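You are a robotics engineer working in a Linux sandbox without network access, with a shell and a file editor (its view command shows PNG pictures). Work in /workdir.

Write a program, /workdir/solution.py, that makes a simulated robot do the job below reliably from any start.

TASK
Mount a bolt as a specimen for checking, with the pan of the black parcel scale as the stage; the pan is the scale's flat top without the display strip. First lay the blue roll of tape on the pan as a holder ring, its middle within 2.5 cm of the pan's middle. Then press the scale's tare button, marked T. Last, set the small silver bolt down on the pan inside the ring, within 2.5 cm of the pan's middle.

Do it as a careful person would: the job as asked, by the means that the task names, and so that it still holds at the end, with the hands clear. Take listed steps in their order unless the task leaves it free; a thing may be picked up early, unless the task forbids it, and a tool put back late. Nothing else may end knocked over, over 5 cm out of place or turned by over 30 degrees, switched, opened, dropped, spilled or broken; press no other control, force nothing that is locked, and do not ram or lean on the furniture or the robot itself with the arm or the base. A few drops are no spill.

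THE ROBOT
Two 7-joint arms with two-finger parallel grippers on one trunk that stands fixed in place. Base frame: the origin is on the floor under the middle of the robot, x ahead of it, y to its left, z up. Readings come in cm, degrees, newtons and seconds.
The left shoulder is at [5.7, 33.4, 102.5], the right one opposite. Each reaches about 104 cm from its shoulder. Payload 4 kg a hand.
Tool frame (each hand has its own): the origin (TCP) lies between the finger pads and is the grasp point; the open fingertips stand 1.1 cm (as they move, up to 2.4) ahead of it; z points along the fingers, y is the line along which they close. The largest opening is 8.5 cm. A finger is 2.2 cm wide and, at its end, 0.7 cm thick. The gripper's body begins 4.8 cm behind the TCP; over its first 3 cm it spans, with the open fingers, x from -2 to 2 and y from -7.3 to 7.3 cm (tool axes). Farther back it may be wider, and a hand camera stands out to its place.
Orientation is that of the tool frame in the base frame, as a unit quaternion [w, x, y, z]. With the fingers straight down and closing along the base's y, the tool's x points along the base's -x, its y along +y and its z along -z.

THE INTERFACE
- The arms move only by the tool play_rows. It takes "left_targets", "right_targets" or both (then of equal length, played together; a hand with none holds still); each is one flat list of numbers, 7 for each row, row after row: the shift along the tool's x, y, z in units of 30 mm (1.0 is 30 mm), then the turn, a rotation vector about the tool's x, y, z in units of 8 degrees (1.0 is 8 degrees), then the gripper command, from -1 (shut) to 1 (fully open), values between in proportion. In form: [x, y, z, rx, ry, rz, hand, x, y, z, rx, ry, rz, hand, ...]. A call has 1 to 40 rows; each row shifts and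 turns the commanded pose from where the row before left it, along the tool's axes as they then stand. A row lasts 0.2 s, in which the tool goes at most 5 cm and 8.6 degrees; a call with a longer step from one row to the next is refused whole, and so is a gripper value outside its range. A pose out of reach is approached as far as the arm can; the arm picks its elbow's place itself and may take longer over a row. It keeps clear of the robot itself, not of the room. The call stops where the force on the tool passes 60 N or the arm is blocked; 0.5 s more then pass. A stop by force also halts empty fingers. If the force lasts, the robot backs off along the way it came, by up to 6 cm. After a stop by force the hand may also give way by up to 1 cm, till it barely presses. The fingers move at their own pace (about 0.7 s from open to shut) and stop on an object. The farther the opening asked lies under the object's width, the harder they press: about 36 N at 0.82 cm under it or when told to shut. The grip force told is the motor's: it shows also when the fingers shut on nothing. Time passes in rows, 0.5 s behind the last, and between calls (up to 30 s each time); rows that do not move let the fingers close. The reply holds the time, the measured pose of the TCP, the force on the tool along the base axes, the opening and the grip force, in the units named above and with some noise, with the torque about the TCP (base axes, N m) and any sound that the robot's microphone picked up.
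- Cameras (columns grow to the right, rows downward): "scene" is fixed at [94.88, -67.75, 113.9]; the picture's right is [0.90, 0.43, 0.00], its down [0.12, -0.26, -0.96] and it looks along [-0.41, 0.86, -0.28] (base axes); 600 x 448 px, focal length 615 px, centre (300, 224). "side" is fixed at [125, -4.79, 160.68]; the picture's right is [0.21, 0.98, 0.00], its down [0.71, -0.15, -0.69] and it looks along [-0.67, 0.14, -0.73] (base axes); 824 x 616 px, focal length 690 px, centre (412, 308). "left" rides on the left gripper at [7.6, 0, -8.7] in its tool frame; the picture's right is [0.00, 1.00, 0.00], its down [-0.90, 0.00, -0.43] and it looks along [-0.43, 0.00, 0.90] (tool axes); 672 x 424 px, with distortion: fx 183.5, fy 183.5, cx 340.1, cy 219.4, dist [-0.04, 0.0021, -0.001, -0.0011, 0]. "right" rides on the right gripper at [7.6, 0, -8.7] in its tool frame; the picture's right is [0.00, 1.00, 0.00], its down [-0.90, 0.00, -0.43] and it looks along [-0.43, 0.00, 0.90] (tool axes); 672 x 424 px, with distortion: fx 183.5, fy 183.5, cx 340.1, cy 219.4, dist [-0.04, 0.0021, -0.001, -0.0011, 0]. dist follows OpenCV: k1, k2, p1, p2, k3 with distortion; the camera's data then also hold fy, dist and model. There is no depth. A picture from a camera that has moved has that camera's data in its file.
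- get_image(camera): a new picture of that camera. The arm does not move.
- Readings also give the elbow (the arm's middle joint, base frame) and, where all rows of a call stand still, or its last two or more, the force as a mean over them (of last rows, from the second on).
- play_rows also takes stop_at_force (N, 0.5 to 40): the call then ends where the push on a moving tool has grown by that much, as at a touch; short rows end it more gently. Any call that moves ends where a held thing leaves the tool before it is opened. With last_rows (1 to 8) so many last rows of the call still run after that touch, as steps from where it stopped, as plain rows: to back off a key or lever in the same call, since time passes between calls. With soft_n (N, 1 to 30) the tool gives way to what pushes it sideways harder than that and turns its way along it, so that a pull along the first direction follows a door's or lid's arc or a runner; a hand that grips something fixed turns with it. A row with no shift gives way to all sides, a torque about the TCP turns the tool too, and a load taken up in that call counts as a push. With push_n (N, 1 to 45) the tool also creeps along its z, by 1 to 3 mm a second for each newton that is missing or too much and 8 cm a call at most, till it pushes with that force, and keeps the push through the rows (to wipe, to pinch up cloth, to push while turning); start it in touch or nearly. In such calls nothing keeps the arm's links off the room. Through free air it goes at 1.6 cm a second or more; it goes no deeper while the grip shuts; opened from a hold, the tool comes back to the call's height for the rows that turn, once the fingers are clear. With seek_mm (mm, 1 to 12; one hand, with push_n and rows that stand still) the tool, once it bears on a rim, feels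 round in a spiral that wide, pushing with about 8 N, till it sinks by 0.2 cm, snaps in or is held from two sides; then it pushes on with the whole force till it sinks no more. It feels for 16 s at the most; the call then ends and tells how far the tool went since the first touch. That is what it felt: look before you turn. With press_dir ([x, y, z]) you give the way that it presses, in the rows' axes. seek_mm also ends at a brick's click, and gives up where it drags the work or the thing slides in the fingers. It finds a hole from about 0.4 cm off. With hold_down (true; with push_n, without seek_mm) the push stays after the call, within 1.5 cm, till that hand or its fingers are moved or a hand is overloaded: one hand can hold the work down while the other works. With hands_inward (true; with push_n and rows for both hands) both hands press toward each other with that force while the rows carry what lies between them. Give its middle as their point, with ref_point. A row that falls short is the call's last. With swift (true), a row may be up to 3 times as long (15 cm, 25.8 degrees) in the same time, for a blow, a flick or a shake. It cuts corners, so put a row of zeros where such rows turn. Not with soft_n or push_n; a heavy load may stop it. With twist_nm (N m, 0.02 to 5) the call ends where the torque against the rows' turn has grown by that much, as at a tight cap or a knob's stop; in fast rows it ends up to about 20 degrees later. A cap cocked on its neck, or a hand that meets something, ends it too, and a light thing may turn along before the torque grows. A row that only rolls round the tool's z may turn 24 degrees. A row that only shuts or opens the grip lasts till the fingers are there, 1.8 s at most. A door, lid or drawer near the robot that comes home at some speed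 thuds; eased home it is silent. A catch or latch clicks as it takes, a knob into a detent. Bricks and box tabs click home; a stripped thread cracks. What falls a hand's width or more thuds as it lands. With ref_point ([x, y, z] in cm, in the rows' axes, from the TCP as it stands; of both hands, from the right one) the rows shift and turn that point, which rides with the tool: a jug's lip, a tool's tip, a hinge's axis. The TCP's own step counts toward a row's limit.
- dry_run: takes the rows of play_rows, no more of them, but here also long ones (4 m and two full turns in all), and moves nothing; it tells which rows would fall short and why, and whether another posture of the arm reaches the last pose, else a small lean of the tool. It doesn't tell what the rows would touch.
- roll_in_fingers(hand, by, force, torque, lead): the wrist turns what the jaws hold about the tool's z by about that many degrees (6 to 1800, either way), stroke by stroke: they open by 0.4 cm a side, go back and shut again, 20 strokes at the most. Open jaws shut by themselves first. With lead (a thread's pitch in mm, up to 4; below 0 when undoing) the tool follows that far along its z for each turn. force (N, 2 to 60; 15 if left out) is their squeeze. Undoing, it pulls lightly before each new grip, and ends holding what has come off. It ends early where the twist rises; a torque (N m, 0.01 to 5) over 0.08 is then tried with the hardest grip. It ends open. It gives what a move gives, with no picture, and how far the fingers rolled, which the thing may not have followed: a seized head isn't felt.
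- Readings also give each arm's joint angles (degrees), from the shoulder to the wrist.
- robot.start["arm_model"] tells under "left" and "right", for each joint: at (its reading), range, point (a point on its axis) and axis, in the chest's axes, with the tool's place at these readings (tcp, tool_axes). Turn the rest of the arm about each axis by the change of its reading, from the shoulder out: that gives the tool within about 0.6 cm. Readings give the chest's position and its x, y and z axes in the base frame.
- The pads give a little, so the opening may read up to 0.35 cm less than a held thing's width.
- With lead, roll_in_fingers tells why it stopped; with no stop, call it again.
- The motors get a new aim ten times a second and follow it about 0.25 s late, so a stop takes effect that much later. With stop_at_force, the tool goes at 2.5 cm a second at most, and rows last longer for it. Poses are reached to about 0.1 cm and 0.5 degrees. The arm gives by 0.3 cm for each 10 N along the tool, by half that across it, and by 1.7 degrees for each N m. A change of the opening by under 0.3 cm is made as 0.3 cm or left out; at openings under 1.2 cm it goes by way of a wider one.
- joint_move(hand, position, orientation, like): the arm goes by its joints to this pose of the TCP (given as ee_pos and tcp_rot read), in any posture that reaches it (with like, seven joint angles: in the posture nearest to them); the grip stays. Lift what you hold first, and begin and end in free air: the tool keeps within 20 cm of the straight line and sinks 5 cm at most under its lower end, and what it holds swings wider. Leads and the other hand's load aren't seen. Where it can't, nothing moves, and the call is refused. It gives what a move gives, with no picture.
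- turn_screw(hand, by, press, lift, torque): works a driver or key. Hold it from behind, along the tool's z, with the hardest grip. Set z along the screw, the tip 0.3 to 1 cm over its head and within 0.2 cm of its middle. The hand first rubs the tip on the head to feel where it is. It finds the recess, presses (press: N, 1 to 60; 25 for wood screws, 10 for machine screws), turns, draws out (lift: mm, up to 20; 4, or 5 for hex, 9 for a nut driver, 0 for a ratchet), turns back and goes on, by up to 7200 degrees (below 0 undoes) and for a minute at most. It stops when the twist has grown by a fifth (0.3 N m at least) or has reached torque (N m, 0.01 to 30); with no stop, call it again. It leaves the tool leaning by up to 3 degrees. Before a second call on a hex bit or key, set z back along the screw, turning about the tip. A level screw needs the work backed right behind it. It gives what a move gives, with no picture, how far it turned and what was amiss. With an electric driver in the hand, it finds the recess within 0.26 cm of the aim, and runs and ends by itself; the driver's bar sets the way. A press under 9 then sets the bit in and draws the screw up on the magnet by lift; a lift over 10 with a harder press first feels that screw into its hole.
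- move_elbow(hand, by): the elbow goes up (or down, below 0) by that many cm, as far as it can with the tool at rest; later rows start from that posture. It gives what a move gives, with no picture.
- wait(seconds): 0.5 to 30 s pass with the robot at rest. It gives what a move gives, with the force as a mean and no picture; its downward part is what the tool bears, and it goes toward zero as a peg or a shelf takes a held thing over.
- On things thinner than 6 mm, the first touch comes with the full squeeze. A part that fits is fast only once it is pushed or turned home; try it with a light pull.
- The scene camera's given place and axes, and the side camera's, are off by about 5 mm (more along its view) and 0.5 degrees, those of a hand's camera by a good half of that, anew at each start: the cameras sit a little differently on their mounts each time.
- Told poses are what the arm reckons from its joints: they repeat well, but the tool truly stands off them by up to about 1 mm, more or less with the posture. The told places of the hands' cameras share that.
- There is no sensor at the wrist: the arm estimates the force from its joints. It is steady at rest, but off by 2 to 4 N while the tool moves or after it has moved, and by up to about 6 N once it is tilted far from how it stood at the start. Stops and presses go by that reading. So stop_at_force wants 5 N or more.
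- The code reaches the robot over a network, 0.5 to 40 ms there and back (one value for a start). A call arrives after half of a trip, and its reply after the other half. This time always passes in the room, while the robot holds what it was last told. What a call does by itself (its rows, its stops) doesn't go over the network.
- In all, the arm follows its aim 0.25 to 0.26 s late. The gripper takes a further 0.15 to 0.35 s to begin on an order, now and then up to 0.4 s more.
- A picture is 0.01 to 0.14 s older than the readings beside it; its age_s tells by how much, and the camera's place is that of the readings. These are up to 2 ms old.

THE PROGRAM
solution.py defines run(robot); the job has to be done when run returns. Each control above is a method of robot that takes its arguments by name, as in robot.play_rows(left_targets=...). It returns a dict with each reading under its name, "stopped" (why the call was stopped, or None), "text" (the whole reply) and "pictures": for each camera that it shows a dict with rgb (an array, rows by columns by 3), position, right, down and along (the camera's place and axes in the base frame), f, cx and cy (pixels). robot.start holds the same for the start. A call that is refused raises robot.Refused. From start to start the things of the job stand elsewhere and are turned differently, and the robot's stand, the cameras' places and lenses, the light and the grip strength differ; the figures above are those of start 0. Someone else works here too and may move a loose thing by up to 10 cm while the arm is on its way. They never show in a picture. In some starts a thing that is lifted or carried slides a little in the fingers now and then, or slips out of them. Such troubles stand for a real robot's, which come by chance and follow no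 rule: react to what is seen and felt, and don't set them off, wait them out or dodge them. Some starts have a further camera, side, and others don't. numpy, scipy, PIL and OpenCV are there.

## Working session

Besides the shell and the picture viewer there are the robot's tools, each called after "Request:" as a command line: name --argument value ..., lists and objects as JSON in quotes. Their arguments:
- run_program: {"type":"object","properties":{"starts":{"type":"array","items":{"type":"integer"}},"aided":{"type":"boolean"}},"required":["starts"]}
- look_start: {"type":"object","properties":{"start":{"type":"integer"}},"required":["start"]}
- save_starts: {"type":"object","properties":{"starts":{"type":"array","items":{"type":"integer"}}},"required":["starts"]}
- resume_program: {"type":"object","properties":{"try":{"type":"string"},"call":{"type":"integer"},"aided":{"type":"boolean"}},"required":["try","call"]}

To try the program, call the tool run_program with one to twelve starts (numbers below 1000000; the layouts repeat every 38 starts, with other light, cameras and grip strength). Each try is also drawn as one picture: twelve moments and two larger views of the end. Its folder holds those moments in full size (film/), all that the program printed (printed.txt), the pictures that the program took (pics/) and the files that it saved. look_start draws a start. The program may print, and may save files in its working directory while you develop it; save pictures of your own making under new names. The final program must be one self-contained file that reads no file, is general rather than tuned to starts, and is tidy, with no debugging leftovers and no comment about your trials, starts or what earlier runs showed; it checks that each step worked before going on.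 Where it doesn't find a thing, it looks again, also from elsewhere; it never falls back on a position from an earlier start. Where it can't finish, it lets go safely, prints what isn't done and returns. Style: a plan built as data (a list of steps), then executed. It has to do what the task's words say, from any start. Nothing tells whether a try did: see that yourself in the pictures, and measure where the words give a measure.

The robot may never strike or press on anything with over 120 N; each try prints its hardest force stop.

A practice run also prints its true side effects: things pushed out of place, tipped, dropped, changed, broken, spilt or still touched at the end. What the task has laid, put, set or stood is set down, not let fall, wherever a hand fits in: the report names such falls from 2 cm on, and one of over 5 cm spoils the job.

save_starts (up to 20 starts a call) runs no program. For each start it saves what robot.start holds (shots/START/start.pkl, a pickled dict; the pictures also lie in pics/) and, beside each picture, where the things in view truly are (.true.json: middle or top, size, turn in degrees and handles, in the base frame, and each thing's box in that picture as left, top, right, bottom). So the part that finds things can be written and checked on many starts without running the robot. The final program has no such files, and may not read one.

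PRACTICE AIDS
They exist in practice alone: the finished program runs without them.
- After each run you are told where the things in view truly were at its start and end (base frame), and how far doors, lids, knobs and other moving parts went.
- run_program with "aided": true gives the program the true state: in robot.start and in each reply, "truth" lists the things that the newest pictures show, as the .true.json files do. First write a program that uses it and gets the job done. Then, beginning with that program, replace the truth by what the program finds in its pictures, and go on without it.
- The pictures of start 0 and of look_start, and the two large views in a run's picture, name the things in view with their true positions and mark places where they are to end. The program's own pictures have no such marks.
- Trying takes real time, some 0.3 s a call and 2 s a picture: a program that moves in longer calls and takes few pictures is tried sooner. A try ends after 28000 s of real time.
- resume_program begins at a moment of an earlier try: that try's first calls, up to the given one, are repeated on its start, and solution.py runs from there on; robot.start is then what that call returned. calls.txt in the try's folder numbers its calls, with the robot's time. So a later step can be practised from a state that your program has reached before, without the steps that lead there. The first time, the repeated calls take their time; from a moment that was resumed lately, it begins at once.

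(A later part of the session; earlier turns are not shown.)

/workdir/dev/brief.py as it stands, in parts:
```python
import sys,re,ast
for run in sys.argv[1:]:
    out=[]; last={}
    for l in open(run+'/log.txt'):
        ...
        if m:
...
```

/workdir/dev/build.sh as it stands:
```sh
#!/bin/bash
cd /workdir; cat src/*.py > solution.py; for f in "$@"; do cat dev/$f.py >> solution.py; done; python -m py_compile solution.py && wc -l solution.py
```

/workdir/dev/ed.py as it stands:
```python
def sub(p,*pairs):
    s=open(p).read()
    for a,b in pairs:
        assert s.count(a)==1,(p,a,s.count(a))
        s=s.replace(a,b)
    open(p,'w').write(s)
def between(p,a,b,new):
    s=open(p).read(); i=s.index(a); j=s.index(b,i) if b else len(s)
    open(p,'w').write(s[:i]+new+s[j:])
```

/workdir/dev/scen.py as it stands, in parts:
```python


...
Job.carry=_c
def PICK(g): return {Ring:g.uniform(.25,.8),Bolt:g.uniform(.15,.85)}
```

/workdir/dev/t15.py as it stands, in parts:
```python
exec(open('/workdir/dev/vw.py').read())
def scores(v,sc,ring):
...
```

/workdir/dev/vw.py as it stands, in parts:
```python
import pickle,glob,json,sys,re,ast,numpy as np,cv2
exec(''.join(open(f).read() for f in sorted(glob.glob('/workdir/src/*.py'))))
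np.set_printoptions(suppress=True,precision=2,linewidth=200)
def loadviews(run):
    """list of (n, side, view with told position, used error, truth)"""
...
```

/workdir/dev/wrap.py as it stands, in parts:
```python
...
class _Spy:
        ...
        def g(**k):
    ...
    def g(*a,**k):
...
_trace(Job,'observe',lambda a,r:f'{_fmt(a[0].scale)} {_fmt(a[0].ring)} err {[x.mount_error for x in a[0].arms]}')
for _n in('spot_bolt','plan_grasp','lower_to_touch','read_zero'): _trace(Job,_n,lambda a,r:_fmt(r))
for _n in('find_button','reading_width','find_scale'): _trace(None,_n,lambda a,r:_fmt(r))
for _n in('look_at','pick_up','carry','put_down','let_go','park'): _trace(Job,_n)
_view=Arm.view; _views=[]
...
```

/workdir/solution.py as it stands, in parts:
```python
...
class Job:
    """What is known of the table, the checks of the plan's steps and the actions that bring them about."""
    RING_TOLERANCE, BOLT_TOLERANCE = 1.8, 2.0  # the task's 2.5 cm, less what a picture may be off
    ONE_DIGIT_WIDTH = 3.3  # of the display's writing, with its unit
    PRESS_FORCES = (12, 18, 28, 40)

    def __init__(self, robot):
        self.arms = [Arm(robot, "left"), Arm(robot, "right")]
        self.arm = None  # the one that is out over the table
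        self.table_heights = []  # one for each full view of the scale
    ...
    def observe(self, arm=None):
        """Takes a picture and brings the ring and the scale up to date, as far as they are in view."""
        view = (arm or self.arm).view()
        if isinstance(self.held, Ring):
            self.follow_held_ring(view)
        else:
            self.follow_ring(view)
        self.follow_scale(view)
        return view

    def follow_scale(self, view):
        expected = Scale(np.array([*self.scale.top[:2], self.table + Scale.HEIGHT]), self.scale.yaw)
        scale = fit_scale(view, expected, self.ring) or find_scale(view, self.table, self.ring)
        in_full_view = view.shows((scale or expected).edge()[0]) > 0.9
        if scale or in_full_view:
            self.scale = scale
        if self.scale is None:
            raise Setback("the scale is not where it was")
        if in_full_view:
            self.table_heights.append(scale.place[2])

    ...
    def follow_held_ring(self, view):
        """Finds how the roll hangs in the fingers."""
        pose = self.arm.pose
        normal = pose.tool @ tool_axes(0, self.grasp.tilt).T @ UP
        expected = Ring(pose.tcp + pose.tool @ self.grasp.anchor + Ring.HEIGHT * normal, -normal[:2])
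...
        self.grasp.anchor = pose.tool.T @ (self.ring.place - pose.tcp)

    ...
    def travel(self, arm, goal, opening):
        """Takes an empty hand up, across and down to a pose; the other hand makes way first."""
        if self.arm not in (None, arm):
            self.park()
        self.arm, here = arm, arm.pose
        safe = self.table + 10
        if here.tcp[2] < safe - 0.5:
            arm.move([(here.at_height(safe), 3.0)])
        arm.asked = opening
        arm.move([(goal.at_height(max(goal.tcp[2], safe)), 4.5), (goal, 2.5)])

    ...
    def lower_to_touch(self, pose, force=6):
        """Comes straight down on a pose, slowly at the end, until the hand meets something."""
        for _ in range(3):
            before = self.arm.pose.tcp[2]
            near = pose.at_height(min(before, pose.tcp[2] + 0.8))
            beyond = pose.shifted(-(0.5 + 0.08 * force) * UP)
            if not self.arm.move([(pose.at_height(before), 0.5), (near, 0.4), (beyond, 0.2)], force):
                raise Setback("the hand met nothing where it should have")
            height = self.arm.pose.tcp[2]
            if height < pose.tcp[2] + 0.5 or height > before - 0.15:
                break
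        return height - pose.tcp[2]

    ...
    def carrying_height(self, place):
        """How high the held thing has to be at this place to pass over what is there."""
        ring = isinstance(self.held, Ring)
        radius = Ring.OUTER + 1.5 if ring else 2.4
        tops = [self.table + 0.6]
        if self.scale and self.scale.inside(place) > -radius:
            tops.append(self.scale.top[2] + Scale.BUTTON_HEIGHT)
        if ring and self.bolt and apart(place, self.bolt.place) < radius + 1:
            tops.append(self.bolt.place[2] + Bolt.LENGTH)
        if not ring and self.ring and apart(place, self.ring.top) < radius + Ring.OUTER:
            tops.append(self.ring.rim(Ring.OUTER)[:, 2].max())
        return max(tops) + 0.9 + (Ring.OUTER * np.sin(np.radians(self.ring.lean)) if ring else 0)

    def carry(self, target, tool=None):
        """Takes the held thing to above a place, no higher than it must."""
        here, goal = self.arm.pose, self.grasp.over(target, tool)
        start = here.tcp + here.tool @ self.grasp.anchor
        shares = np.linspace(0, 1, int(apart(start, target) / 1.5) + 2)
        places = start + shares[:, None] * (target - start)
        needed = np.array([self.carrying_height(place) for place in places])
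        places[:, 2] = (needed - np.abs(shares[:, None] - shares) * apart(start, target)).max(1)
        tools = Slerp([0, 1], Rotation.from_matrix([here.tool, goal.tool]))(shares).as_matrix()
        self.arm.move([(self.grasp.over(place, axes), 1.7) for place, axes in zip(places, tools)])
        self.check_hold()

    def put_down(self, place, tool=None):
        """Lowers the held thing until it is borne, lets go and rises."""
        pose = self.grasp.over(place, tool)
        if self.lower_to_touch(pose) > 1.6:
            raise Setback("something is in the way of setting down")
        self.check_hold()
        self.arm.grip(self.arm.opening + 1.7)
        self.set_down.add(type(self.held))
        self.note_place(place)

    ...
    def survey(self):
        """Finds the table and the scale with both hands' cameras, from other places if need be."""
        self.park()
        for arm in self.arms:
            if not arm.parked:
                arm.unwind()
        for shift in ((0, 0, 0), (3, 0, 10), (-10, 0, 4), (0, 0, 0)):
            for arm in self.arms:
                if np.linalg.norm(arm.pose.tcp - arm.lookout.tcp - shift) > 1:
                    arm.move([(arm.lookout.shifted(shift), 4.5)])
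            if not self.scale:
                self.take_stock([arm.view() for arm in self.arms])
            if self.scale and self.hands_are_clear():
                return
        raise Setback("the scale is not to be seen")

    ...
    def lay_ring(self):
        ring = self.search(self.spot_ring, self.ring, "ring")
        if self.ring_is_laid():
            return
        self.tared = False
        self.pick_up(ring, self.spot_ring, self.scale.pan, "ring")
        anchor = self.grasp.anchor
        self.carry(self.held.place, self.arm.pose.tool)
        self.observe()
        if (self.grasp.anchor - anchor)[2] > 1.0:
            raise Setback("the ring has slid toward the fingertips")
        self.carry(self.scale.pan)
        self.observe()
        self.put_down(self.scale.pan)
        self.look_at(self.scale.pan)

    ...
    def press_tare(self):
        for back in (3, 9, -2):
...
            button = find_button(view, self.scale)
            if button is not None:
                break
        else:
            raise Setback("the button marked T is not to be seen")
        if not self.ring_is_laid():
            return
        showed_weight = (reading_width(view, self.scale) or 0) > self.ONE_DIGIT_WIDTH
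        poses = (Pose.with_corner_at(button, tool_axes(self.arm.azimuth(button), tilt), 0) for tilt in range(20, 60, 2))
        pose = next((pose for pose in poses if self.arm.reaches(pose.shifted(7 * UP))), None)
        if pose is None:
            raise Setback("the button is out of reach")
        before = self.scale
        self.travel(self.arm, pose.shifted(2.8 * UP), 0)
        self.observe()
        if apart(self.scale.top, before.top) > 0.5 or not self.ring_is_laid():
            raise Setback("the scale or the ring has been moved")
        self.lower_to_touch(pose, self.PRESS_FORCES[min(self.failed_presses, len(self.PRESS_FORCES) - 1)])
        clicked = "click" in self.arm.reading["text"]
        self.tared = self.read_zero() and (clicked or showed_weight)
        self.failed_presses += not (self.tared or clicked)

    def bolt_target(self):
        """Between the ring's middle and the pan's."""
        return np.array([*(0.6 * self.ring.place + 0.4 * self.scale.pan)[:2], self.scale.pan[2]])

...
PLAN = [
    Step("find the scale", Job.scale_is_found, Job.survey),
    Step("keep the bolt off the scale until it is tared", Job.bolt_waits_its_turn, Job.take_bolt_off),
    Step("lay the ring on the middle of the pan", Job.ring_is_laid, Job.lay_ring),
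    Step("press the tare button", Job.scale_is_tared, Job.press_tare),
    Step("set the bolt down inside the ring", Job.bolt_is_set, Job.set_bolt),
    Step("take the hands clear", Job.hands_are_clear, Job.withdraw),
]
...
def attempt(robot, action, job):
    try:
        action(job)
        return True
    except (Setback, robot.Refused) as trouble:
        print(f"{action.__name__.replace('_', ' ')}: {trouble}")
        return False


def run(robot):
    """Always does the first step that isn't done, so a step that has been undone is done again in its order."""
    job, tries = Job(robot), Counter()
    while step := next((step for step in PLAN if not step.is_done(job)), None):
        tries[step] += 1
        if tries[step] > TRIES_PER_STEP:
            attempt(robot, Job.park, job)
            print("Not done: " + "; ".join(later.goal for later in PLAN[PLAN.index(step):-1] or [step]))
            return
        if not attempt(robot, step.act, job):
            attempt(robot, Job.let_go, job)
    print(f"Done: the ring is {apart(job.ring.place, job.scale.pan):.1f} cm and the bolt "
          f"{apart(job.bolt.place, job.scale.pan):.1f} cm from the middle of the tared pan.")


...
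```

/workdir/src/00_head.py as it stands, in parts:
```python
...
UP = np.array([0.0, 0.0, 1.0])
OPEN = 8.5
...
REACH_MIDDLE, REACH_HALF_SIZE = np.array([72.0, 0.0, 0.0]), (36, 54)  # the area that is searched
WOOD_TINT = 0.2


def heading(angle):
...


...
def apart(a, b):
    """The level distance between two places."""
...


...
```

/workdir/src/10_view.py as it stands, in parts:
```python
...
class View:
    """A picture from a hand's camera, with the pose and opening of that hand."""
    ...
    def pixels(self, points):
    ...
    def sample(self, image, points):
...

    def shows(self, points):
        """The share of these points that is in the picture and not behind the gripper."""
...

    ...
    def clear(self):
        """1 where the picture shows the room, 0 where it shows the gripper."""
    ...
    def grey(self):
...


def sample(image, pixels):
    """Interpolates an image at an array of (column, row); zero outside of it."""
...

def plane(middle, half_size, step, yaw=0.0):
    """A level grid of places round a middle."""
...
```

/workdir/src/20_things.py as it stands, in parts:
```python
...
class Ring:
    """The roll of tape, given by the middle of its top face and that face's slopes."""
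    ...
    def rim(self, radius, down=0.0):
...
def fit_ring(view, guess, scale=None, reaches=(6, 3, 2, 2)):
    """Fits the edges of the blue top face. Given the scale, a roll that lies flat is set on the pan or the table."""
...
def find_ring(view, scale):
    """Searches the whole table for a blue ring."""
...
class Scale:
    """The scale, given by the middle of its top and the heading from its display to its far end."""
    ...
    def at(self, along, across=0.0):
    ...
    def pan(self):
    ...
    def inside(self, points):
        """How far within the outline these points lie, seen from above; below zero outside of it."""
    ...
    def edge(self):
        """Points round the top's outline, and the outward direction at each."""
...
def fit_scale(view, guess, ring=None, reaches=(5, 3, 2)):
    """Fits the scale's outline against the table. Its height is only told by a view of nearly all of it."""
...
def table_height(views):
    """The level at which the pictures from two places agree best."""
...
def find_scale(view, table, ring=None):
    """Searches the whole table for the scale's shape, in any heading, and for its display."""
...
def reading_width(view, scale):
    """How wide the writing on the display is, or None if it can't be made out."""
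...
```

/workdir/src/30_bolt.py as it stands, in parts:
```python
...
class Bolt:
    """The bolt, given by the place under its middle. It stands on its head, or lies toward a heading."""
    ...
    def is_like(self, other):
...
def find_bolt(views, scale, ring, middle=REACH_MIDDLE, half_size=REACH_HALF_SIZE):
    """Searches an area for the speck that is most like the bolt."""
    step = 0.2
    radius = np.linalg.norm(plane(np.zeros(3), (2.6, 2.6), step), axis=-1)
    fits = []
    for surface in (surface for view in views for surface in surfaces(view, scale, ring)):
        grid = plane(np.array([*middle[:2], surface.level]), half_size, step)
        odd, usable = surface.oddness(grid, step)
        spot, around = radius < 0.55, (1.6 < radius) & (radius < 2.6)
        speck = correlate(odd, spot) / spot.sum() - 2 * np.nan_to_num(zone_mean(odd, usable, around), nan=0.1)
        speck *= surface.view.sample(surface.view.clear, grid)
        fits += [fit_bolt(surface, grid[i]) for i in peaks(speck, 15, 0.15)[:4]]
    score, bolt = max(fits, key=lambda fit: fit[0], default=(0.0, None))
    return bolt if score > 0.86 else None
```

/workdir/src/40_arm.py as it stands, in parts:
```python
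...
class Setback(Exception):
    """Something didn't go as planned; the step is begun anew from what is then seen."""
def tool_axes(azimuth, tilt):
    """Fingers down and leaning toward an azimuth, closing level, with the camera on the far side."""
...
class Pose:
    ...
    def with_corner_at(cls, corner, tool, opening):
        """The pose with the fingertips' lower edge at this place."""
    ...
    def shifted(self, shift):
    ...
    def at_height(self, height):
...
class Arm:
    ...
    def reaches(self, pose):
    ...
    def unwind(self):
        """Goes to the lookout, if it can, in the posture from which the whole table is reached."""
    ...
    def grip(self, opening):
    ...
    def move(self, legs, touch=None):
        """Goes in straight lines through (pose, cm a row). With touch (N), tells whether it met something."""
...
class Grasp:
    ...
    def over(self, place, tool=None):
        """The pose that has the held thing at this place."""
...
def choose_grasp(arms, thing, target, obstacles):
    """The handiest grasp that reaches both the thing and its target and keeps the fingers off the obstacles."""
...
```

```bash
cd /workdir && sed -i 's/peaks(speck, 15, 0.15)/peaks(speck, 15, 0.1)/' src/30_bolt.py && cat > src/50_job.py <<'EOF'


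# ---------------------------------------------------------------- the job

def name(kind):
    return kind.__name__.lower()


class Job:
    """What is known of the table, the checks of the plan's steps and the actions that bring them about."""
    RING_TOLERANCE, BOLT_TOLERANCE = 1.8, 2.0  # the task's 2.5 cm, less what a picture may be off
    ONE_DIGIT_WIDTH = 3.3  # of the display's writing, with its unit
    PRESS_FORCES = (12, 18, 28, 40)

    def __init__(self, robot):
        self.arms = [Arm(robot, "left"), Arm(robot, "right")]
        self.arm = None  # the one that is out over the table
        self.table_heights = []  # one for each full view of the scale
        self.scale = self.ring = self.bolt = None
        self.ring_in_view = False  # whether the newest picture showed it
        self.held = self.grasp = None  # the thing in the hand, as it lay before, and how it is held
        self.set_down = set()  # the kinds of things that left the hand on purpose when last held
        self.homes = {}  # where each kind of thing was first taken from the table
        self.tared = False
        self.failed_presses = 0

    @property
    def table(self):
        return float(np.median(self.table_heights))

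    # ------------------------------------------------------------ checks

    def scale_is_found(self):
        return self.scale is not None

    def ring_is_laid(self):
        return (Ring in self.set_down and self.ring is not None and self.ring.is_level
                and apart(self.ring.place, self.scale.pan) < self.RING_TOLERANCE)

    def scale_is_tared(self):
        return self.tared and self.ring_is_laid()

    def bolt_is_on_scale(self):
        return self.bolt is not None and self.scale.inside(self.bolt.place) > 0

    def bolt_is_not_shut_in(self):
        if not self.bolt_is_on_scale() or self.ring is None or self.scale.inside(self.ring.place) < -Ring.OUTER:
            return True
        return self.scale_is_tared() and self.bolt_is_set() or self.plan_grasp(self.bolt, self.bolt.place) is not None

    def bolt_waits_its_turn(self):
        return self.scale_is_tared() or not self.bolt_is_on_scale()

    def bolt_is_set(self):
        return (Bolt in self.set_down and self.bolt_is_on_scale() and self.ring is not None
                and apart(self.bolt.place, self.scale.pan) < self.BOLT_TOLERANCE
                and apart(self.bolt.place, self.ring.place) < Ring.HOLE - 0.8)

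    def hands_are_clear(self):
        return all(arm.parked for arm in self.arms)

    # ------------------------------------------------------------ looking

    def observe(self, arm=None):
        """Takes a picture and brings the ring and the scale up to date, as far as they are in view."""
        view = (arm or self.arm).view()
        if isinstance(self.held, Ring):
            self.follow_held_ring(view)
        else:
            self.follow_ring(view)
        self.follow_scale(view)
        return view

    def follow_scale(self, view):
        expected = Scale(np.array([*self.scale.top[:2], self.table + Scale.HEIGHT]), self.scale.yaw)
        scale = fit_scale(view, expected, self.ring) or find_scale(view, self.table, self.ring)
        in_full_view = view.shows((scale or expected).edge()[0]) > 0.9
        if scale or in_full_view:
            self.scale = scale
        if self.scale is None:
            raise Setback("the scale is not where it was")
        if in_full_view:
            self.table_heights.append(scale.place[2])

    def follow_ring(self, view):
        ring = self.ring and fit_ring(view, self.ring, self.scale) or find_ring(view, self.scale)
        self.ring_in_view = ring is not None
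        if ring or self.ring and view.shows(self.ring.rim(Ring.OUTER)) > 0.55:
            self.ring = ring

    def follow_held_ring(self, view):
        """Finds how the roll hangs in the fingers."""
        pose = self.arm.pose
        normal = pose.tool @ tool_axes(0, self.grasp.tilt).T @ UP
        expected = Ring(pose.tcp + pose.tool @ self.grasp.anchor + Ring.HEIGHT * normal, -normal[:2])
        self.ring = fit_ring(view, expected, reaches=(12, 8, 5, 3, 2, 2)) or expected
        self.grasp.anchor = pose.tool.T @ (self.ring.place - pose.tcp)

    def spot(self, kind, view):
        """The ring or the bolt, if the picture just observed shows it."""
        if kind is Ring:
            return self.ring if self.ring_in_view else None
        near = self.bolt and find_bolt([view], self.scale, self.ring, self.bolt.place, (6, 6))
        bolt = near or find_bolt([view], self.scale, self.ring)
        self.bolt = bolt or self.bolt
        return bolt

    def look_at(self, place, back=6.0, height=22.0):
        """Brings a hand's camera over a place, some way back toward the robot, and observes."""
        def poses(arm):
            azimuth = arm.azimuth(place)
            camera = np.array([*place[:2], self.table + height]) - back * heading(azimuth)
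            for tilt in np.arange(max(15.0, np.degrees(np.arctan2(back, height))), 56.0, 2.0):
                tool = tool_axes(azimuth, tilt)
                pose = Pose(camera - tool @ Arm.CAMERA, tool)
                if arm.reaches(pose):
                    yield apart(place, arm.shoulder) - 12 * (arm is self.arm) + 0.1 * tilt, arm, pose

        options = [option for arm in self.arms for option in poses(arm)]
        if not options:
            return self.look_at(place, back + 5, height)
        _, arm, pose = min(options, key=lambda option: option[0])
        self.travel(arm, pose, OPEN)
        return self.observe()

    def search(self, kind, last_seen):
        """Looks from one place after another until the thing is seen from near."""
        places = [(last_seen.place, 7, 22), (last_seen.place, 0, 24)] if last_seen else []
        places += [(self.scale.pan, 7, 26)]
        places += [(self.scale.top + (x, y, 0), 4, 28) for y in (-18, 18) for x in (-10, 4)]
        for place, back, height in places:
            thing = self.spot(kind, self.look_at(place, back, height))
            if thing and apart(thing.place, place) > 6:
                thing = self.spot(kind, self.look_at(thing.place, back))
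            if thing:
                return thing
        raise Setback(f"the {name(kind)} is not to be seen")

    # ------------------------------------------------------------ moving

    def travel(self, arm, goal, opening):
        """Takes an empty hand up, across and down to a pose; the other hand makes way first."""
        if self.arm not in (None, arm):
            self.park()
        self.arm = arm
        self.rise()
        arm.asked = opening
        arm.move([(goal.at_height(max(goal.tcp[2], self.table + CLEAR_HEIGHT)), 4.5), (goal, 2.5)])

    def rise(self):
        if self.arm and self.arm.pose.tcp[2] < self.table + CLEAR_HEIGHT - 0.5:
            self.arm.move([(self.arm.pose.at_height(self.table + CLEAR_HEIGHT), 3.0)])

    def park(self):
        if self.arm:
            self.travel(self.arm, self.arm.lookout, OPEN)
            self.arm = None

    def lower_to_touch(self, pose, force=6):
        """Comes straight down on a pose until the hand meets something; tells how far above the pose that is."""
        beyond = pose.shifted(-(0.5 + 0.08 * force) * UP)
        for _ in range(3):  # an early stop counts only if it comes again
            before = self.arm.pose.tcp[2]
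            near = pose.at_height(min(before, pose.tcp[2] + 0.8))
            if not self.arm.move([(pose.at_height(before), 0.5), (near, 0.4), (beyond, 0.2)], force):
                raise Setback("the hand met nothing where it should have")
            height = self.arm.pose.tcp[2]
            if height < pose.tcp[2] + 0.5 or height > before - 0.15:
                break
        return height - pose.tcp[2]

    # ------------------------------------------------------------ handling

    def plan_grasp(self, thing, target):
        obstacles = [self.bolt if isinstance(thing, Ring) else self.ring]
        if self.scale.inside(thing.place) <= 0 or isinstance(thing, Ring) and not thing.is_level:
            obstacles.append(self.scale)
        return choose_grasp(self.arms, thing, target, [obstacle for obstacle in obstacles if obstacle])

    def hover_over(self, thing, target):
        """Brings the open fingers over the thing, following it if it is moved. Returns it and the grasp."""
        kind = type(thing)
        for _ in range(5):
            grasp = self.plan_grasp(thing, target)
            if grasp is None:
                raise Setback(f"there is no room to take the {name(kind)}")
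            self.travel(grasp.arm, grasp.pose.shifted(3.0 * UP), grasp.opening)
            seen = self.spot(kind, self.observe())
            if seen and seen.is_like(thing):
                return seen, replace(grasp, pose=grasp.pose.shifted(seen.place - thing.place))
            thing = seen or self.search(kind, thing)
        raise Setback(f"the {name(kind)} doesn't stay where it is seen")

    def pick_up(self, thing, target):
        kind = type(thing)
        thing, grasp = self.hover_over(thing, target)
        if kind is Bolt and thing.lying is not None:
            blocked = self.lower_to_touch(grasp.pose) > 0.35
            self.arm.move([(self.arm.pose.shifted(0.2 * UP), 0.3)])
        else:
            blocked = self.arm.move([(grasp.pose.shifted(2.6 * UP), 0.5), (grasp.pose, 0.5)], 10)
        if blocked:
            raise Setback(f"the fingers met something on their way to the {name(kind)}")
        if self.scale.inside(thing.place) < 0:
            self.homes.setdefault(kind, thing.place)
        self.set_down.discard(kind)
        self.held, self.grasp = thing, grasp
        self.arm.grip(0)
        self.check_hold()

    def holds(self):
        return self.held is not None and self.grasp.widths[0] < self.arm.opening < self.grasp.widths[1]

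    def check_hold(self):
        if not self.holds():
            raise Setback(f"the {name(type(self.held))} is not in the fingers")

    def carrying_height(self, place):
        """How high the held thing has to be at this place to pass over what is there."""
        ring = isinstance(self.held, Ring)
        radius = Ring.OUTER + 1.5 if ring else 2.4
        tops = [self.table + 0.6]
        if self.scale and self.scale.inside(place) > -radius:
            tops.append(self.scale.top[2] + Scale.BUTTON_HEIGHT)
        if ring and self.bolt and apart(place, self.bolt.place) < radius + 1:
            tops.append(self.bolt.place[2] + Bolt.LENGTH)
        if not ring and self.ring and apart(place, self.ring.top) < radius + Ring.OUTER:
            tops.append(self.ring.rim(Ring.OUTER)[:, 2].max())
        return max(tops) + 0.9 + (Ring.OUTER * np.sin(np.radians(self.ring.lean)) if ring else 0)

    def carry(self, target, tool=None):
        """Takes the held thing to above a place, no higher than it must."""
        here, goal = self.arm.pose, self.grasp.over(target, tool)
        start = here.tcp + here.tool @ self.grasp.anchor
        shares = np.linspace(0, 1, int(apart(start, target) / 1.5) + 2)
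        places = start + shares[:, None] * (target - start)
        needed = np.array([self.carrying_height(place) for place in places])
        places[:, 2] = (needed - np.abs(shares[:, None] - shares) * apart(start, target)).max(1)
        tools = Slerp([0, 1], Rotation.from_matrix([here.tool, goal.tool]))(shares).as_matrix()
        self.arm.move([(self.grasp.over(place, axes), 1.7) for place, axes in zip(places, tools)])
        self.check_hold()

    def put_down(self, place, tool=None):
        """Lowers the held thing until it is borne, and opens the fingers."""
        if self.lower_to_touch(self.grasp.over(place, tool)) > 1.6:
            raise Setback("something is in the way of setting down")
        self.check_hold()
        self.set_down.add(type(self.held))
        self.release(place)

    def release(self, place):
        """Opens the fingers; their thing is to be looked for at this place first."""
        self.arm.grip(self.arm.opening + 1.7)
        if isinstance(self.held, Ring):
            self.ring = Ring(place + Ring.HEIGHT * UP, np.zeros(2))
        else:
            self.bolt = replace(self.held, place=place)
        self.held = None

    def let_go(self):
        """Puts back what the hand still holds, and lifts the hand clear."""
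        if self.holds():
            kind, place, tool = type(self.held), self.held.place, self.grasp.pose.tool
            with suppress(Setback):
                self.carry(place, tool)
                self.put_down(place, tool)
            self.set_down.discard(kind)
        if self.holds():
            with suppress(Setback):
                self.lower_to_touch(self.grasp.over(self.below_hand(), self.arm.pose.tool))
        if self.held:
            self.release(self.below_hand())
        self.rise()

    def below_hand(self):
        """The place on the table under where the held thing hangs."""
        pose = self.arm.pose
        return np.array([*(pose.tcp + pose.tool @ self.grasp.anchor)[:2], self.table])

    def take_off_scale(self, thing):
        """Sets a thing back on the table, where it came from or else beside the scale."""
        beside = self.scale.place + (Scale.HALF_WIDTH + 8) * heading(self.scale.yaw + 90) * (1 if thing is self.ring else -1)
        place = self.homes.get(type(thing), beside)
        self.pick_up(thing, place)
        self.carry(place)
        self.put_down(place)

    # ------------------------------------------------------------ actions

    def survey(self):
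        """Finds the table and the scale with both hands' cameras, from other places if need be."""
        self.park()
        for arm in self.arms:
            if not arm.parked:
                arm.unwind()
        for shift in ((0, 0, 0), (3, 0, 10), (-10, 0, 4), (0, 0, 0)):
            for arm in self.arms:
                if np.linalg.norm(arm.pose.tcp - arm.lookout.tcp - shift) > 1:
                    arm.move([(arm.lookout.shifted(shift), 4.5)])
            if not self.scale:
                self.take_stock([arm.view() for arm in self.arms])
            if self.scale and self.hands_are_clear():
                return
        raise Setback("the scale is not to be seen")

    def take_stock(self, views):
        table = table_height(views)
        scales = [scale for view in views if (scale := find_scale(view, table, self.ring))]
        if scales:
            self.scale = scales[0]
            self.table_heights += [scale.place[2] for scale in scales]
            self.ring = next(filter(None, (find_ring(view, self.scale) for view in views)), None)
            self.bolt = find_bolt(views, self.scale, self.ring)

    def take_ring_off(self):
        self.search(Bolt, self.bolt)
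        if not self.bolt_is_not_shut_in():
            self.take_off_scale(self.ring)

    def take_bolt_off(self):
        bolt = self.search(Bolt, self.bolt)
        if not self.bolt_waits_its_turn():
            self.take_off_scale(bolt)

    def lay_ring(self):
        ring = self.search(Ring, self.ring)
        if self.ring_is_laid():
            return
        self.tared = False
        self.pick_up(ring, self.scale.pan)
        anchor = self.grasp.anchor
        self.carry(self.held.place, self.arm.pose.tool)
        self.observe()
        if (self.grasp.anchor - anchor)[2] > 1.0:
            raise Setback("the ring has slid toward the fingertips")
        self.carry(self.scale.pan)
        self.observe()
        self.put_down(self.scale.pan)
        self.search(Ring, self.ring)

    def read_display(self, read, what):
        """Looks at the display strip from one place after another until read(view, scale) makes it out."""
        for back in (3, 9, -2):
            view = self.look_at(self.scale.at(Scale.DISPLAY_AT / 2), back)
            if (result := read(view, self.scale)) is not None:
                return result, view
        raise Setback(f"the {what} can't be made out")

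    def press_tare(self):
        button, view = self.read_display(find_button, "button marked T")
        if not self.ring_is_laid():
            return
        showed_weight = (reading_width(view, self.scale) or 0) > self.ONE_DIGIT_WIDTH
        poses = (Pose.with_corner_at(button, tool_axes(self.arm.azimuth(button), tilt), 0) for tilt in range(20, 60, 2))
        pose = next((pose for pose in poses if self.arm.reaches(pose.shifted(7 * UP))), None)
        if pose is None:
            raise Setback("the button is out of reach")
        before = self.scale
        self.travel(self.arm, pose.shifted(2.8 * UP), 0)
        self.observe()
        if apart(self.scale.top, before.top) > 0.5 or not self.ring_is_laid():
            raise Setback("the scale or the ring has been moved")
        self.lower_to_touch(pose, self.PRESS_FORCES[min(self.failed_presses, len(self.PRESS_FORCES) - 1)])
        clicked = "click" in self.arm.reading["text"]
        width, _ = self.read_display(reading_width, "display")
        self.tared = width < self.ONE_DIGIT_WIDTH and (clicked or showed_weight)
        self.failed_presses += not (self.tared or clicked)

    def bolt_target(self):
        """Between the ring's middle and the pan's."""
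        if not self.scale_is_tared():
            raise Setback("the ring has been moved")
        return np.array([*(0.6 * self.ring.place + 0.4 * self.scale.pan)[:2], self.scale.pan[2]])

    def set_bolt(self):
        bolt = self.search(Bolt, self.bolt)
        if self.bolt_is_set():
            return
        self.pick_up(bolt, self.bolt_target())
        self.carry(self.bolt_target())
        self.observe()
        self.put_down(self.bolt_target())
        self.search(Bolt, self.bolt)

    def withdraw(self):
        self.park()
        from_near = self.bolt
        nearer = min(self.arms, key=lambda arm: apart(arm.pose.tcp, self.scale.pan))
        from_afar = self.spot(Bolt, self.observe(nearer))
        if from_afar and apart(from_afar.place, from_near.place) < 1.5:
            self.bolt = from_near


# ---------------------------------------------------------------- the plan

@dataclass(frozen=True)
class Step:
    goal: str
    is_done: Callable
    act: Callable


PLAN = [
    Step("find the scale", Job.scale_is_found, Job.survey),
    Step("leave room round a stray bolt", Job.bolt_is_not_shut_in, Job.take_ring_off),
    Step("keep the bolt off the scale until it is tared", Job.bolt_waits_its_turn, Job.take_bolt_off),
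    Step("lay the ring on the middle of the pan", Job.ring_is_laid, Job.lay_ring),
    Step("press the tare button", Job.scale_is_tared, Job.press_tare),
    Step("set the bolt down inside the ring", Job.bolt_is_set, Job.set_bolt),
    Step("take the hands clear", Job.hands_are_clear, Job.withdraw),
]
TRIES_PER_STEP = 7


def attempt(robot, action, job):
    try:
        action(job)
        return True
    except (Setback, robot.Refused) as trouble:
        print(f"{action.__name__.replace('_', ' ')}: {trouble}")
        return False


def run(robot):
    """Always does the first step that isn't done, so a step that has been undone is done again in its order."""
    job, tries = Job(robot), Counter()
    while step := next((step for step in PLAN if not step.is_done(job)), None):
        tries[step] += 1
        if tries[step] > TRIES_PER_STEP:
            attempt(robot, Job.park, job)
            left = [later.goal for later in PLAN[PLAN.index(step):] if not job.scale or not later.is_done(job)]
            print("Not done: " + "; ".join(left))
            return
        if not attempt(robot, step.act, job):
            attempt(robot, Job.let_go, job)
    print(f"Done: the ring is {apart(job.ring.place, job.scale.pan):.1f} cm and the bolt "
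          f"{apart(job.bolt.place, job.scale.pan):.1f} cm from the middle of the tared pan.")
EOF
python - <<'EOF'
exec(open('dev/ed.py').read())
sub('src/00_head.py',("WOOD_TINT = 0.2\n","CLEAR_HEIGHT = 10.0  # above the table, for an empty hand's travel\nWOOD_TINT = 0.2\n"))
sub('dev/wrap.py',("('spot_bolt','plan_grasp','lower_to_touch','read_zero')","('spot','plan_grasp','lower_to_touch')"),
("for _n in('look_at','pick_up','carry','put_down','let_go','park')","for _n in('look_at','pick_up','put_down','let_go')"))
sub('dev/scen.py',("def PICK(g): return {Ring:g.uniform(.25,.8),Bolt:g.uniform(.15,.85)}","def PICK(g): return {Bolt:g.uniform(.72,.95)}"))
EOF
dev/build.sh wrap scen
```

```text
1285 solution.py
```

Request:
run_program --starts '[68,69,70,71,72,73,74,75]' --aided true

```text
start 68: the program ran to its end; ended at 83 s after 52 calls; force stops 0; side effects: none; picture: runs/010_start68/film.png
truly, at the start (base frame, cm): masking tape middle [70.0, 28.0, 81.2], turned -90.0 degrees; parcel scale pan top [76.8, 8.0, 81.8], turned -90.0 degrees; parcel scale tare button middle [66.4, 2.5, 81.9], slid to -0.0 (shut 0.0, open 0.2); bolt middle [70.0, -9.0, 81.0], turned -90.0 degrees; parcel scale middle [75.0, 8.0, 80.9], turned -90.0 degrees; packing slip middle [88.5, -9.5, 80.0], turned -87.0 degrees
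truly, at the end (base frame, cm): masking tape middle [76.8, 8.0, 83.0], turned -105.0 degrees; parcel scale pan top [76.8, 8.0, 81.8], turned -90.0 degrees; parcel scale tare button middle [66.4, 2.5, 81.9], slid to -0.0 (shut 0.0, open 0.2); bolt middle [76.9, 7.9, 82.8], turned -61.0 degrees; parcel scale middle [75.0, 8.0, 80.9], turned -90.0 degrees
truly, parts that move: parcel scale tare button slides from 0 (shut) to 2 (open) mm: -0 at the start, -0 to 1 on the way, -0 at the end; navy box lid turns from 0 (shut) to 150 (open) degrees: -0 at the start, -0 to -0 on the way, -0 at the end
scen Bolt 0.89
set bolt: dev drop
Done: the ring is 0.2 cm and the bolt 0.3 cm from the middle of the tared pan.

start 69: the program ran to its end; ended at 160 s after 105 calls; force stops 0; side effects: none; picture: runs/010_start69/film.png
truly, at the start (base frame, cm): masking tape middle [70.0, 13.0, 81.2], turned -90.0 degrees; parcel scale pan top [76.8, -7.0, 81.8], turned -90.0 degrees; parcel scale tare button middle [66.4, -12.5, 81.9], slid to -0.0 (shut 0.0, open 0.2); bolt middle [70.0, -24.0, 81.0], turned -90.0 degrees; parcel scale middle [75.0, -7.0, 80.9], turned -90.0 degrees; packing slip middle [88.5, -24.5, 80.0], turned -87.0 degrees; ink pad middle [93.0, -38.5, 80.8], turned -90.0 degrees; navy box lid middle [89.9, 28.2, 83.9], turned to -0.0 degrees (shut 0.0, open 150.0)
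truly, at the end (base frame, cm): masking tape middle [76.8, -7.0, 83.0], turned -102.0 degrees; parcel scale pan top [76.8, -7.0, 81.8], turned -90.0 degrees; parcel scale tare button middle [66.4, -12.5, 81.9], slid to -0.0 (shut 0.0, open 0.2); bolt middle [76.8, -7.0, 82.2], turned -71.0 degrees; parcel scale middle [75.0, -7.0, 80.9], turned -90.0 degrees
truly, parts that move: parcel scale tare button slides from 0 (shut) to 2 (open) mm: -0 at the start, -0 to 1.6 on the way, -0 at the end; navy box lid turns from 0 (shut) to 150 (open) degrees: -0 at the start, -0 to -0 on the way, -0 at the end
scen Bolt 0.79
set bolt: dev drop
Done: the ring is 0.3 cm and the bolt 0.2 cm from the middle of the tared pan.

start 70: the program ran to its end; ended at 165 s after 108 calls; force stops 0; side effects: none; picture: runs/010_start70/film.png
truly, at the start (base frame, cm): masking tape middle [80.0, 18.0, 81.2], turned -90.0 degrees; parcel scale pan top [86.8, -2.0, 81.8], turned -90.0 degrees; parcel scale tare button middle [76.4, -7.5, 81.9], slid to -0.0 (shut 0.0, open 0.2); bolt middle [80.0, -19.0, 81.0], turned -90.0 degrees
truly, at the end (base frame, cm): masking tape middle [86.8, -1.9, 83.0], turned -105.0 degrees; parcel scale pan top [86.8, -2.0, 81.8], turned -90.0 degrees; parcel scale tare button middle [76.4, -7.5, 81.9], slid to -0.0 (shut 0.0, open 0.2); bolt middle [86.9, -1.9, 82.2], turned -165.0 degrees
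truly, parts that move: parcel scale tare button slides from 0 (shut) to 2 (open) mm: -0 at the start, -0 to 2 on the way, -0 at the end; navy box lid turns from 0 (shut) to 150 (open) degrees: -0 at the start, -0 to -0 on the way, -0 at the end
scen Bolt 0.93
set bolt: dev drop
Done: the ring is 0.3 cm and the bolt 0.4 cm from the middle of the tared pan.

start 71: the program ran to its end; ended at 182 s after 120 calls; force stops 0; side effects: none; picture: runs/010_start71/film.png
truly, at the start (base frame, cm): masking tape middle [80.0, 13.0, 81.2], turned -90.0 degrees; parcel scale pan top [86.8, -7.0, 81.8], turned -90.0 degrees; parcel scale tare button middle [76.4, -12.5, 81.9], slid to -0.0 (shut 0.0, open 0.2); bolt middle [80.0, -24.0, 81.0], turned -90.0 degrees
truly, at the end (base frame, cm): masking tape middle [86.6, -6.8, 83.0], turned -99.0 degrees; parcel scale pan top [86.8, -7.0, 81.8], turned -90.0 degrees; parcel scale tare button middle [76.4, -12.5, 81.9], slid to -0.0 (shut 0.0, open 0.2); bolt middle [86.7, -6.9, 82.8], turned -107.0 degrees
truly, parts that move: parcel scale tare button slides from 0 (shut) to 2 (open) mm: -0 at the start, -0 to 0.8 on the way, -0 at the end; navy box lid turns from 0 (shut) to 150 (open) degrees: -0 at the start, -0 to -0 on the way, -0 at the end
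scen Bolt 0.73
set bolt: dev drop
set bolt: the bolt is not to be seen
set bolt: there is no room to take the bolt
Done: the ring is 0.4 cm and the bolt 0.2 cm from the middle of the tared pan.

start 72: the program ran to its end; ended at 163 s after 104 calls; force stops 0; side effects: none; picture: runs/010_start72/film.png
truly, at the start (base frame, cm): masking tape middle [70.0, 23.0, 81.2], turned -90.0 degrees; parcel scale pan top [76.8, 3.0, 81.8], turned -90.0 degrees; parcel scale tare button middle [66.4, -2.5, 81.9], slid to -0.0 (shut 0.0, open 0.2); bolt middle [70.0, -14.0, 81.0], turned -90.0 degrees; parcel scale middle [75.0, 3.0, 80.9], turned -90.0 degrees
truly, at the end (base frame, cm): masking tape middle [76.8, 3.0, 83.0], turned -105.0 degrees; parcel scale pan top [76.8, 3.0, 81.8], turned -90.0 degrees; parcel scale tare button middle [66.4, -2.5, 81.9], slid to -0.0 (shut 0.0, open 0.2); bolt middle [76.8, 3.0, 82.2], turned 103.0 degrees; parcel scale middle [75.0, 3.0, 80.9], turned -90.0 degrees
truly, parts that move: parcel scale tare button slides from 0 (shut) to 2 (open) mm: -0 at the start, -0 to 1.5 on the way, -0 at the end; navy box lid turns from 0 (shut) to 150 (open) degrees: -0 at the start, -0 to -0 on the way, -0 at the end
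scen Bolt 0.84
set bolt: dev drop
set bolt: there is no room to take the bolt
Done: the ring is 0.6 cm and the bolt 0.4 cm from the middle of the tared pan.

start 73: the program ran to its end; ended at 84 s after 54 calls; force stops 0; side effects: none; picture: runs/010_start73/film.png
truly, at the start (base frame, cm): masking tape middle [65.0, 28.0, 81.2], turned -90.0 degrees; parcel scale pan top [71.8, 8.0, 81.8], turned -90.0 degrees; parcel scale tare button middle [61.4, 2.5, 81.9], slid to -0.0 (shut 0.0, open 0.2); bolt middle [65.0, -9.0, 81.0], turned -90.0 degrees; parcel scale middle [70.0, 8.0, 80.9], turned -90.0 degrees; cardboard offcut middle [82.5, 20.0, 80.1], turned -80.0 degrees
truly, at the end (base frame, cm): masking tape middle [71.8, 8.1, 83.0], turned -105.0 degrees; parcel scale pan top [71.8, 8.0, 81.8], turned -90.0 degrees; parcel scale tare button middle [61.4, 2.5, 81.9], slid to -0.0 (shut 0.0, open 0.2); bolt middle [71.9, 8.0, 82.8], turned -88.0 degrees; parcel scale middle [70.0, 8.0, 80.9], turned -90.0 degrees; cardboard offcut middle [82.5, 20.0, 80.1], turned -80.0 degrees; navy box lid middle [84.9, 43.2, 83.9], turned to -0.0 degrees (shut 0.0, open 150.0)
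truly, parts that move: parcel scale tare button slides from 0 (shut) to 2 (open) mm: -0 at the start, -0 to 1.3 on the way, -0 at the end; navy box lid turns from 0 (shut) to 150 (open) degrees: -0 at the start, -0 to -0 on the way, -0 at the end
scen Bolt 0.95
set bolt: dev drop
Done: the ring is 0.1 cm and the bolt 0.2 cm from the middle of the tared pan.

start 74: the program ran to its end; ended at 157 s after 104 calls; force stops 0; side effects: none; picture: runs/010_start74/film.png
truly, at the start (base frame, cm): masking tape middle [65.0, 18.0, 81.2], turned -90.0 degrees; parcel scale pan top [71.8, -2.0, 81.8], turned -90.0 degrees; parcel scale tare button middle [61.4, -7.5, 81.9], slid to -0.0 (shut 0.0, open 0.2); bolt middle [65.0, -19.0, 81.0], turned -90.0 degrees; parcel scale middle [70.0, -2.0, 80.9], turned -90.0 degrees; packing slip middle [83.5, -19.5, 80.0], turned -87.0 degrees; ink pad middle [88.0, -33.5, 80.8], turned -90.0 degrees
truly, at the end (base frame, cm): masking tape middle [71.8, -2.1, 83.0], turned -113.0 degrees; parcel scale pan top [71.8, -2.0, 81.8], turned -90.0 degrees; parcel scale tare button middle [61.4, -7.5, 81.9], slid to -0.0 (shut 0.0, open 0.2); bolt middle [71.8, -2.1, 82.8], turned -132.0 degrees; navy box lid middle [84.9, 33.2, 83.9], turned to -0.0 degrees (shut 0.0, open 150.0); parcel scale middle [70.0, -2.0, 80.9], turned -90.0 degrees; navy box middle [85.1, 33.2, 82.0], turned -88.0 degrees; packing slip middle [83.5, -19.5, 80.0], turned -87.0 degrees
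truly, parts that move: parcel scale tare button slides from 0 (shut) to 2 (open) mm: -0 at the start, -0 to 1.4 on the way, -0 at the end; navy box lid turns from 0 (shut) to 150 (open) degrees: -0 at the start, -0 to -0 on the way, -0 at the end
scen Bolt 0.85
set bolt: dev drop
set bolt: there is no room to take the bolt
take ring off: stopped in row 13 (left hand): the held thing left the tool
Done: the ring is 0.0 cm and the bolt 0.2 cm from the middle of the tared pan.

start 75: the program ran to its end; ended at 162 s after 107 calls; force stops 0; side effects: none; picture: runs/010_start75/film.png
truly, at the start (base frame, cm): masking tape middle [75.0, 23.0, 81.2], turned -90.0 degrees; parcel scale pan top [81.8, 3.0, 81.8], turned -90.0 degrees; parcel scale tare button middle [71.4, -2.5, 81.9], slid to -0.0 (shut 0.0, open 0.2); bolt middle [75.0, -14.0, 81.0], turned -90.0 degrees
truly, at the end (base frame, cm): masking tape middle [81.7, 3.1, 83.0], turned -108.0 degrees; parcel scale pan top [81.8, 3.0, 81.8], turned -90.0 degrees; parcel scale tare button middle [71.4, -2.5, 81.9], slid to -0.0 (shut 0.0, open 0.2); bolt middle [81.8, 3.1, 82.2], turned -126.0 degrees
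truly, parts that move: parcel scale tare button slides from 0 (shut) to 2 (open) mm: -0 at the start, -0 to 1.1 on the way, -0 at the end; navy box lid turns from 0 (shut) to 150 (open) degrees: -0 at the start, -0 to -0 on the way, -0 at the end
scen Bolt 0.91
set bolt: dev drop
set bolt: there is no room to take the bolt
Done: the ring is 0.1 cm and the bolt 0.2 cm from the middle of the tared pan.
```

```bash
cd /workdir && python dev/brief.py runs/010_start7[14] | sed 's/.*\[set_bolt\] L R ir R//' | cut -c1-1500; cat > dev/ends.py <<'EOF'
import sys,glob,json,cv2,numpy as np
exec(''.join(open(f).read() for f in sorted(glob.glob('/workdir/src/*.py'))))
tiles=[]
for run in sys.argv[1:]:
    fs=sorted(f for f in glob.glob(run+'/pics/*.png') if f.endswith(('left.png','right.png')))
    def load(f):
        p=json.load(open(f[:-3]+'json')); p['rgb']=cv2.imread(f)[...,::-1]; v=View(p,np.array([0,0,200.]),np.eye(3),8.5); return v
    far=load(fs[-1]); far.clear=np.ones(far.grey.shape,np.float32)
    sc=find_scale(far,80.)
    col=[]
    for v in(load(fs[-2]),far):
        g=plane(sc.top,(12,9),.1,180)
        col.append(v.sample(v.rgb,g))
    im=np.ascontiguousarray(np.vstack(col)[...,::-1]).astype(np.uint8); cv2.putText(im,run.split('start')[-1],(3,18),0,.6,(0,255,0),2); tiles.append(im)
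while len(tiles)%6: tiles.append(0*tiles[0])
cv2.imwrite('/workdir/v/a.png',np.vstack([np.hstack(tiles[i:i+6]) for i in range(0,len(tiles),6)]))
EOF
python dev/ends.py runs/010_*
```

```text
 ir R R R <bolt [86.6, -6.8, 86.0]> ir R! (0.0) R R R <bolt [86.7, -6.9, 82.8]> ir [withdraw] R ir
 ir R R R <bolt [72.0, -2.1, 86.2]> ir R! (-0.0) R R R <bolt [71.8, -2.1, 82.8]> ir [withdraw] R ir
```

View /workdir/v/a.png

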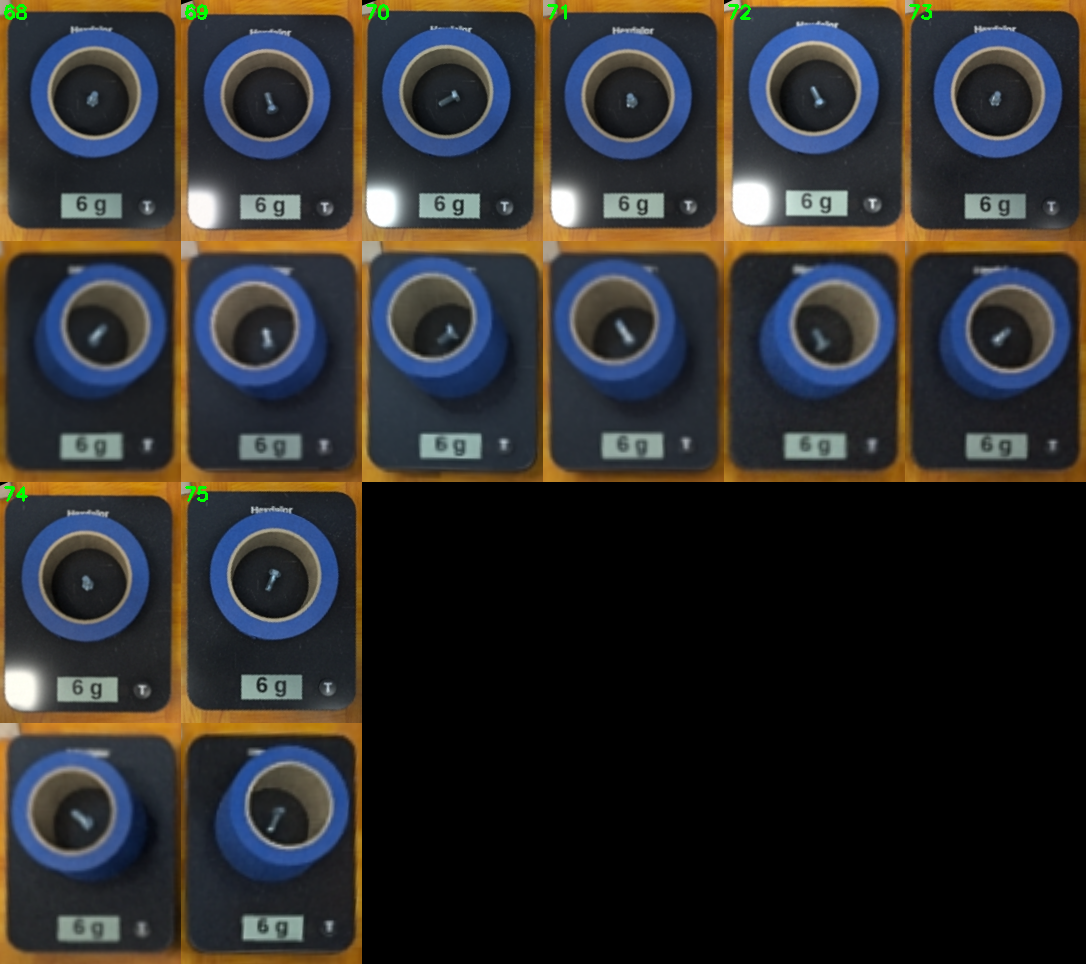

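```bash
cd /workdir && python dev/brief.py runs/010_start71 | cut -c280-1100; cat > dev/t12.py <<'EOF'
exec(open('/workdir/dev/vw.py').read())
V=loadviews('runs/010_start71')
log=open('runs/010_start71/log.txt').read()
n0=int(re.search(r'SCEN.*?#(\d+) image',log,re.S)[1])
A=[(n,v,T) for n,s,v,T in V if n>=n0][:12]
tiles=[]
for n,v,T in A:
    u,w=v.pixels(np.array([86.8,-7,83])); im=cv2.getRectSubPix(v.rgb.astype(np.uint8),(130,130),(u,w)); im=cv2.resize(im,None,fx=1.6,fy=1.6,interpolation=cv2.INTER_CUBIC)
    cv2.putText(im,str(n),(5,20),0,.7,(255,255,255),2); tiles.append(im)
cv2.imwrite('v/a.png',np.vstack([np.hstack(tiles[:6]),np.hstack(tiles[6:])])[...,::-1])
EOF
python dev/t12.py; grep -n "spot ->" runs/010_start71/log.txt | sed -n 5,20p
```

```text
12.8, 82.8]> ir R ir R ir R ir R ir R ir R ir R ir [FAILED] [let_go] [set_bolt] R ir R ir [FAILED] [let_go] [take_ring_off] R ir R ir R ir R R R R! (0.0) R [take_bolt_off] R R <mask [80.0, 12.9, 81.2]> ir R ir R R R R! (-0.1) R [lay_ring] R R <bolt [80.2, -24.0, 81.0]> ir R L il L L L <mask [80.0, 13.1, 82.9]> il L <mask [87.0, -6.9, 84.1] tilt 4> il L! (0.1) L L L <mask [86.6, -6.8, 83.0]> il [press_tare] L il L il L!c (-0.1) L L il [set_bolt] L R ir R ir R R R <bolt [86.6, -6.8, 86.0]> ir R! (0.0) R R R <bolt [86.7, -6.9, 82.8]> ir [withdraw] R ir
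68:    spot -> Bolt[ 80.   -24.    80.14] None
85:    spot -> None
90:    spot -> None
95:    spot -> Bolt[ 84.45 -12.76  81.94] None
100:    spot -> None
105:    spot -> None
110:    spot -> None
115:    spot -> None
120:    spot -> None
130:    spot -> None
135:    spot -> Bolt[ 84.45 -12.8   81.87] None
147:    spot -> None
152:    spot -> Bolt[ 84.45 -12.8   81.87] None
159:    spot -> Ring[86.91 -7.13 81.87] lean 0.0
173:    spot -> Bolt[ 84.49 -12.68  81.88] None
179:    spot -> Bolt[ 84.45 -12.72  81.87] None
```

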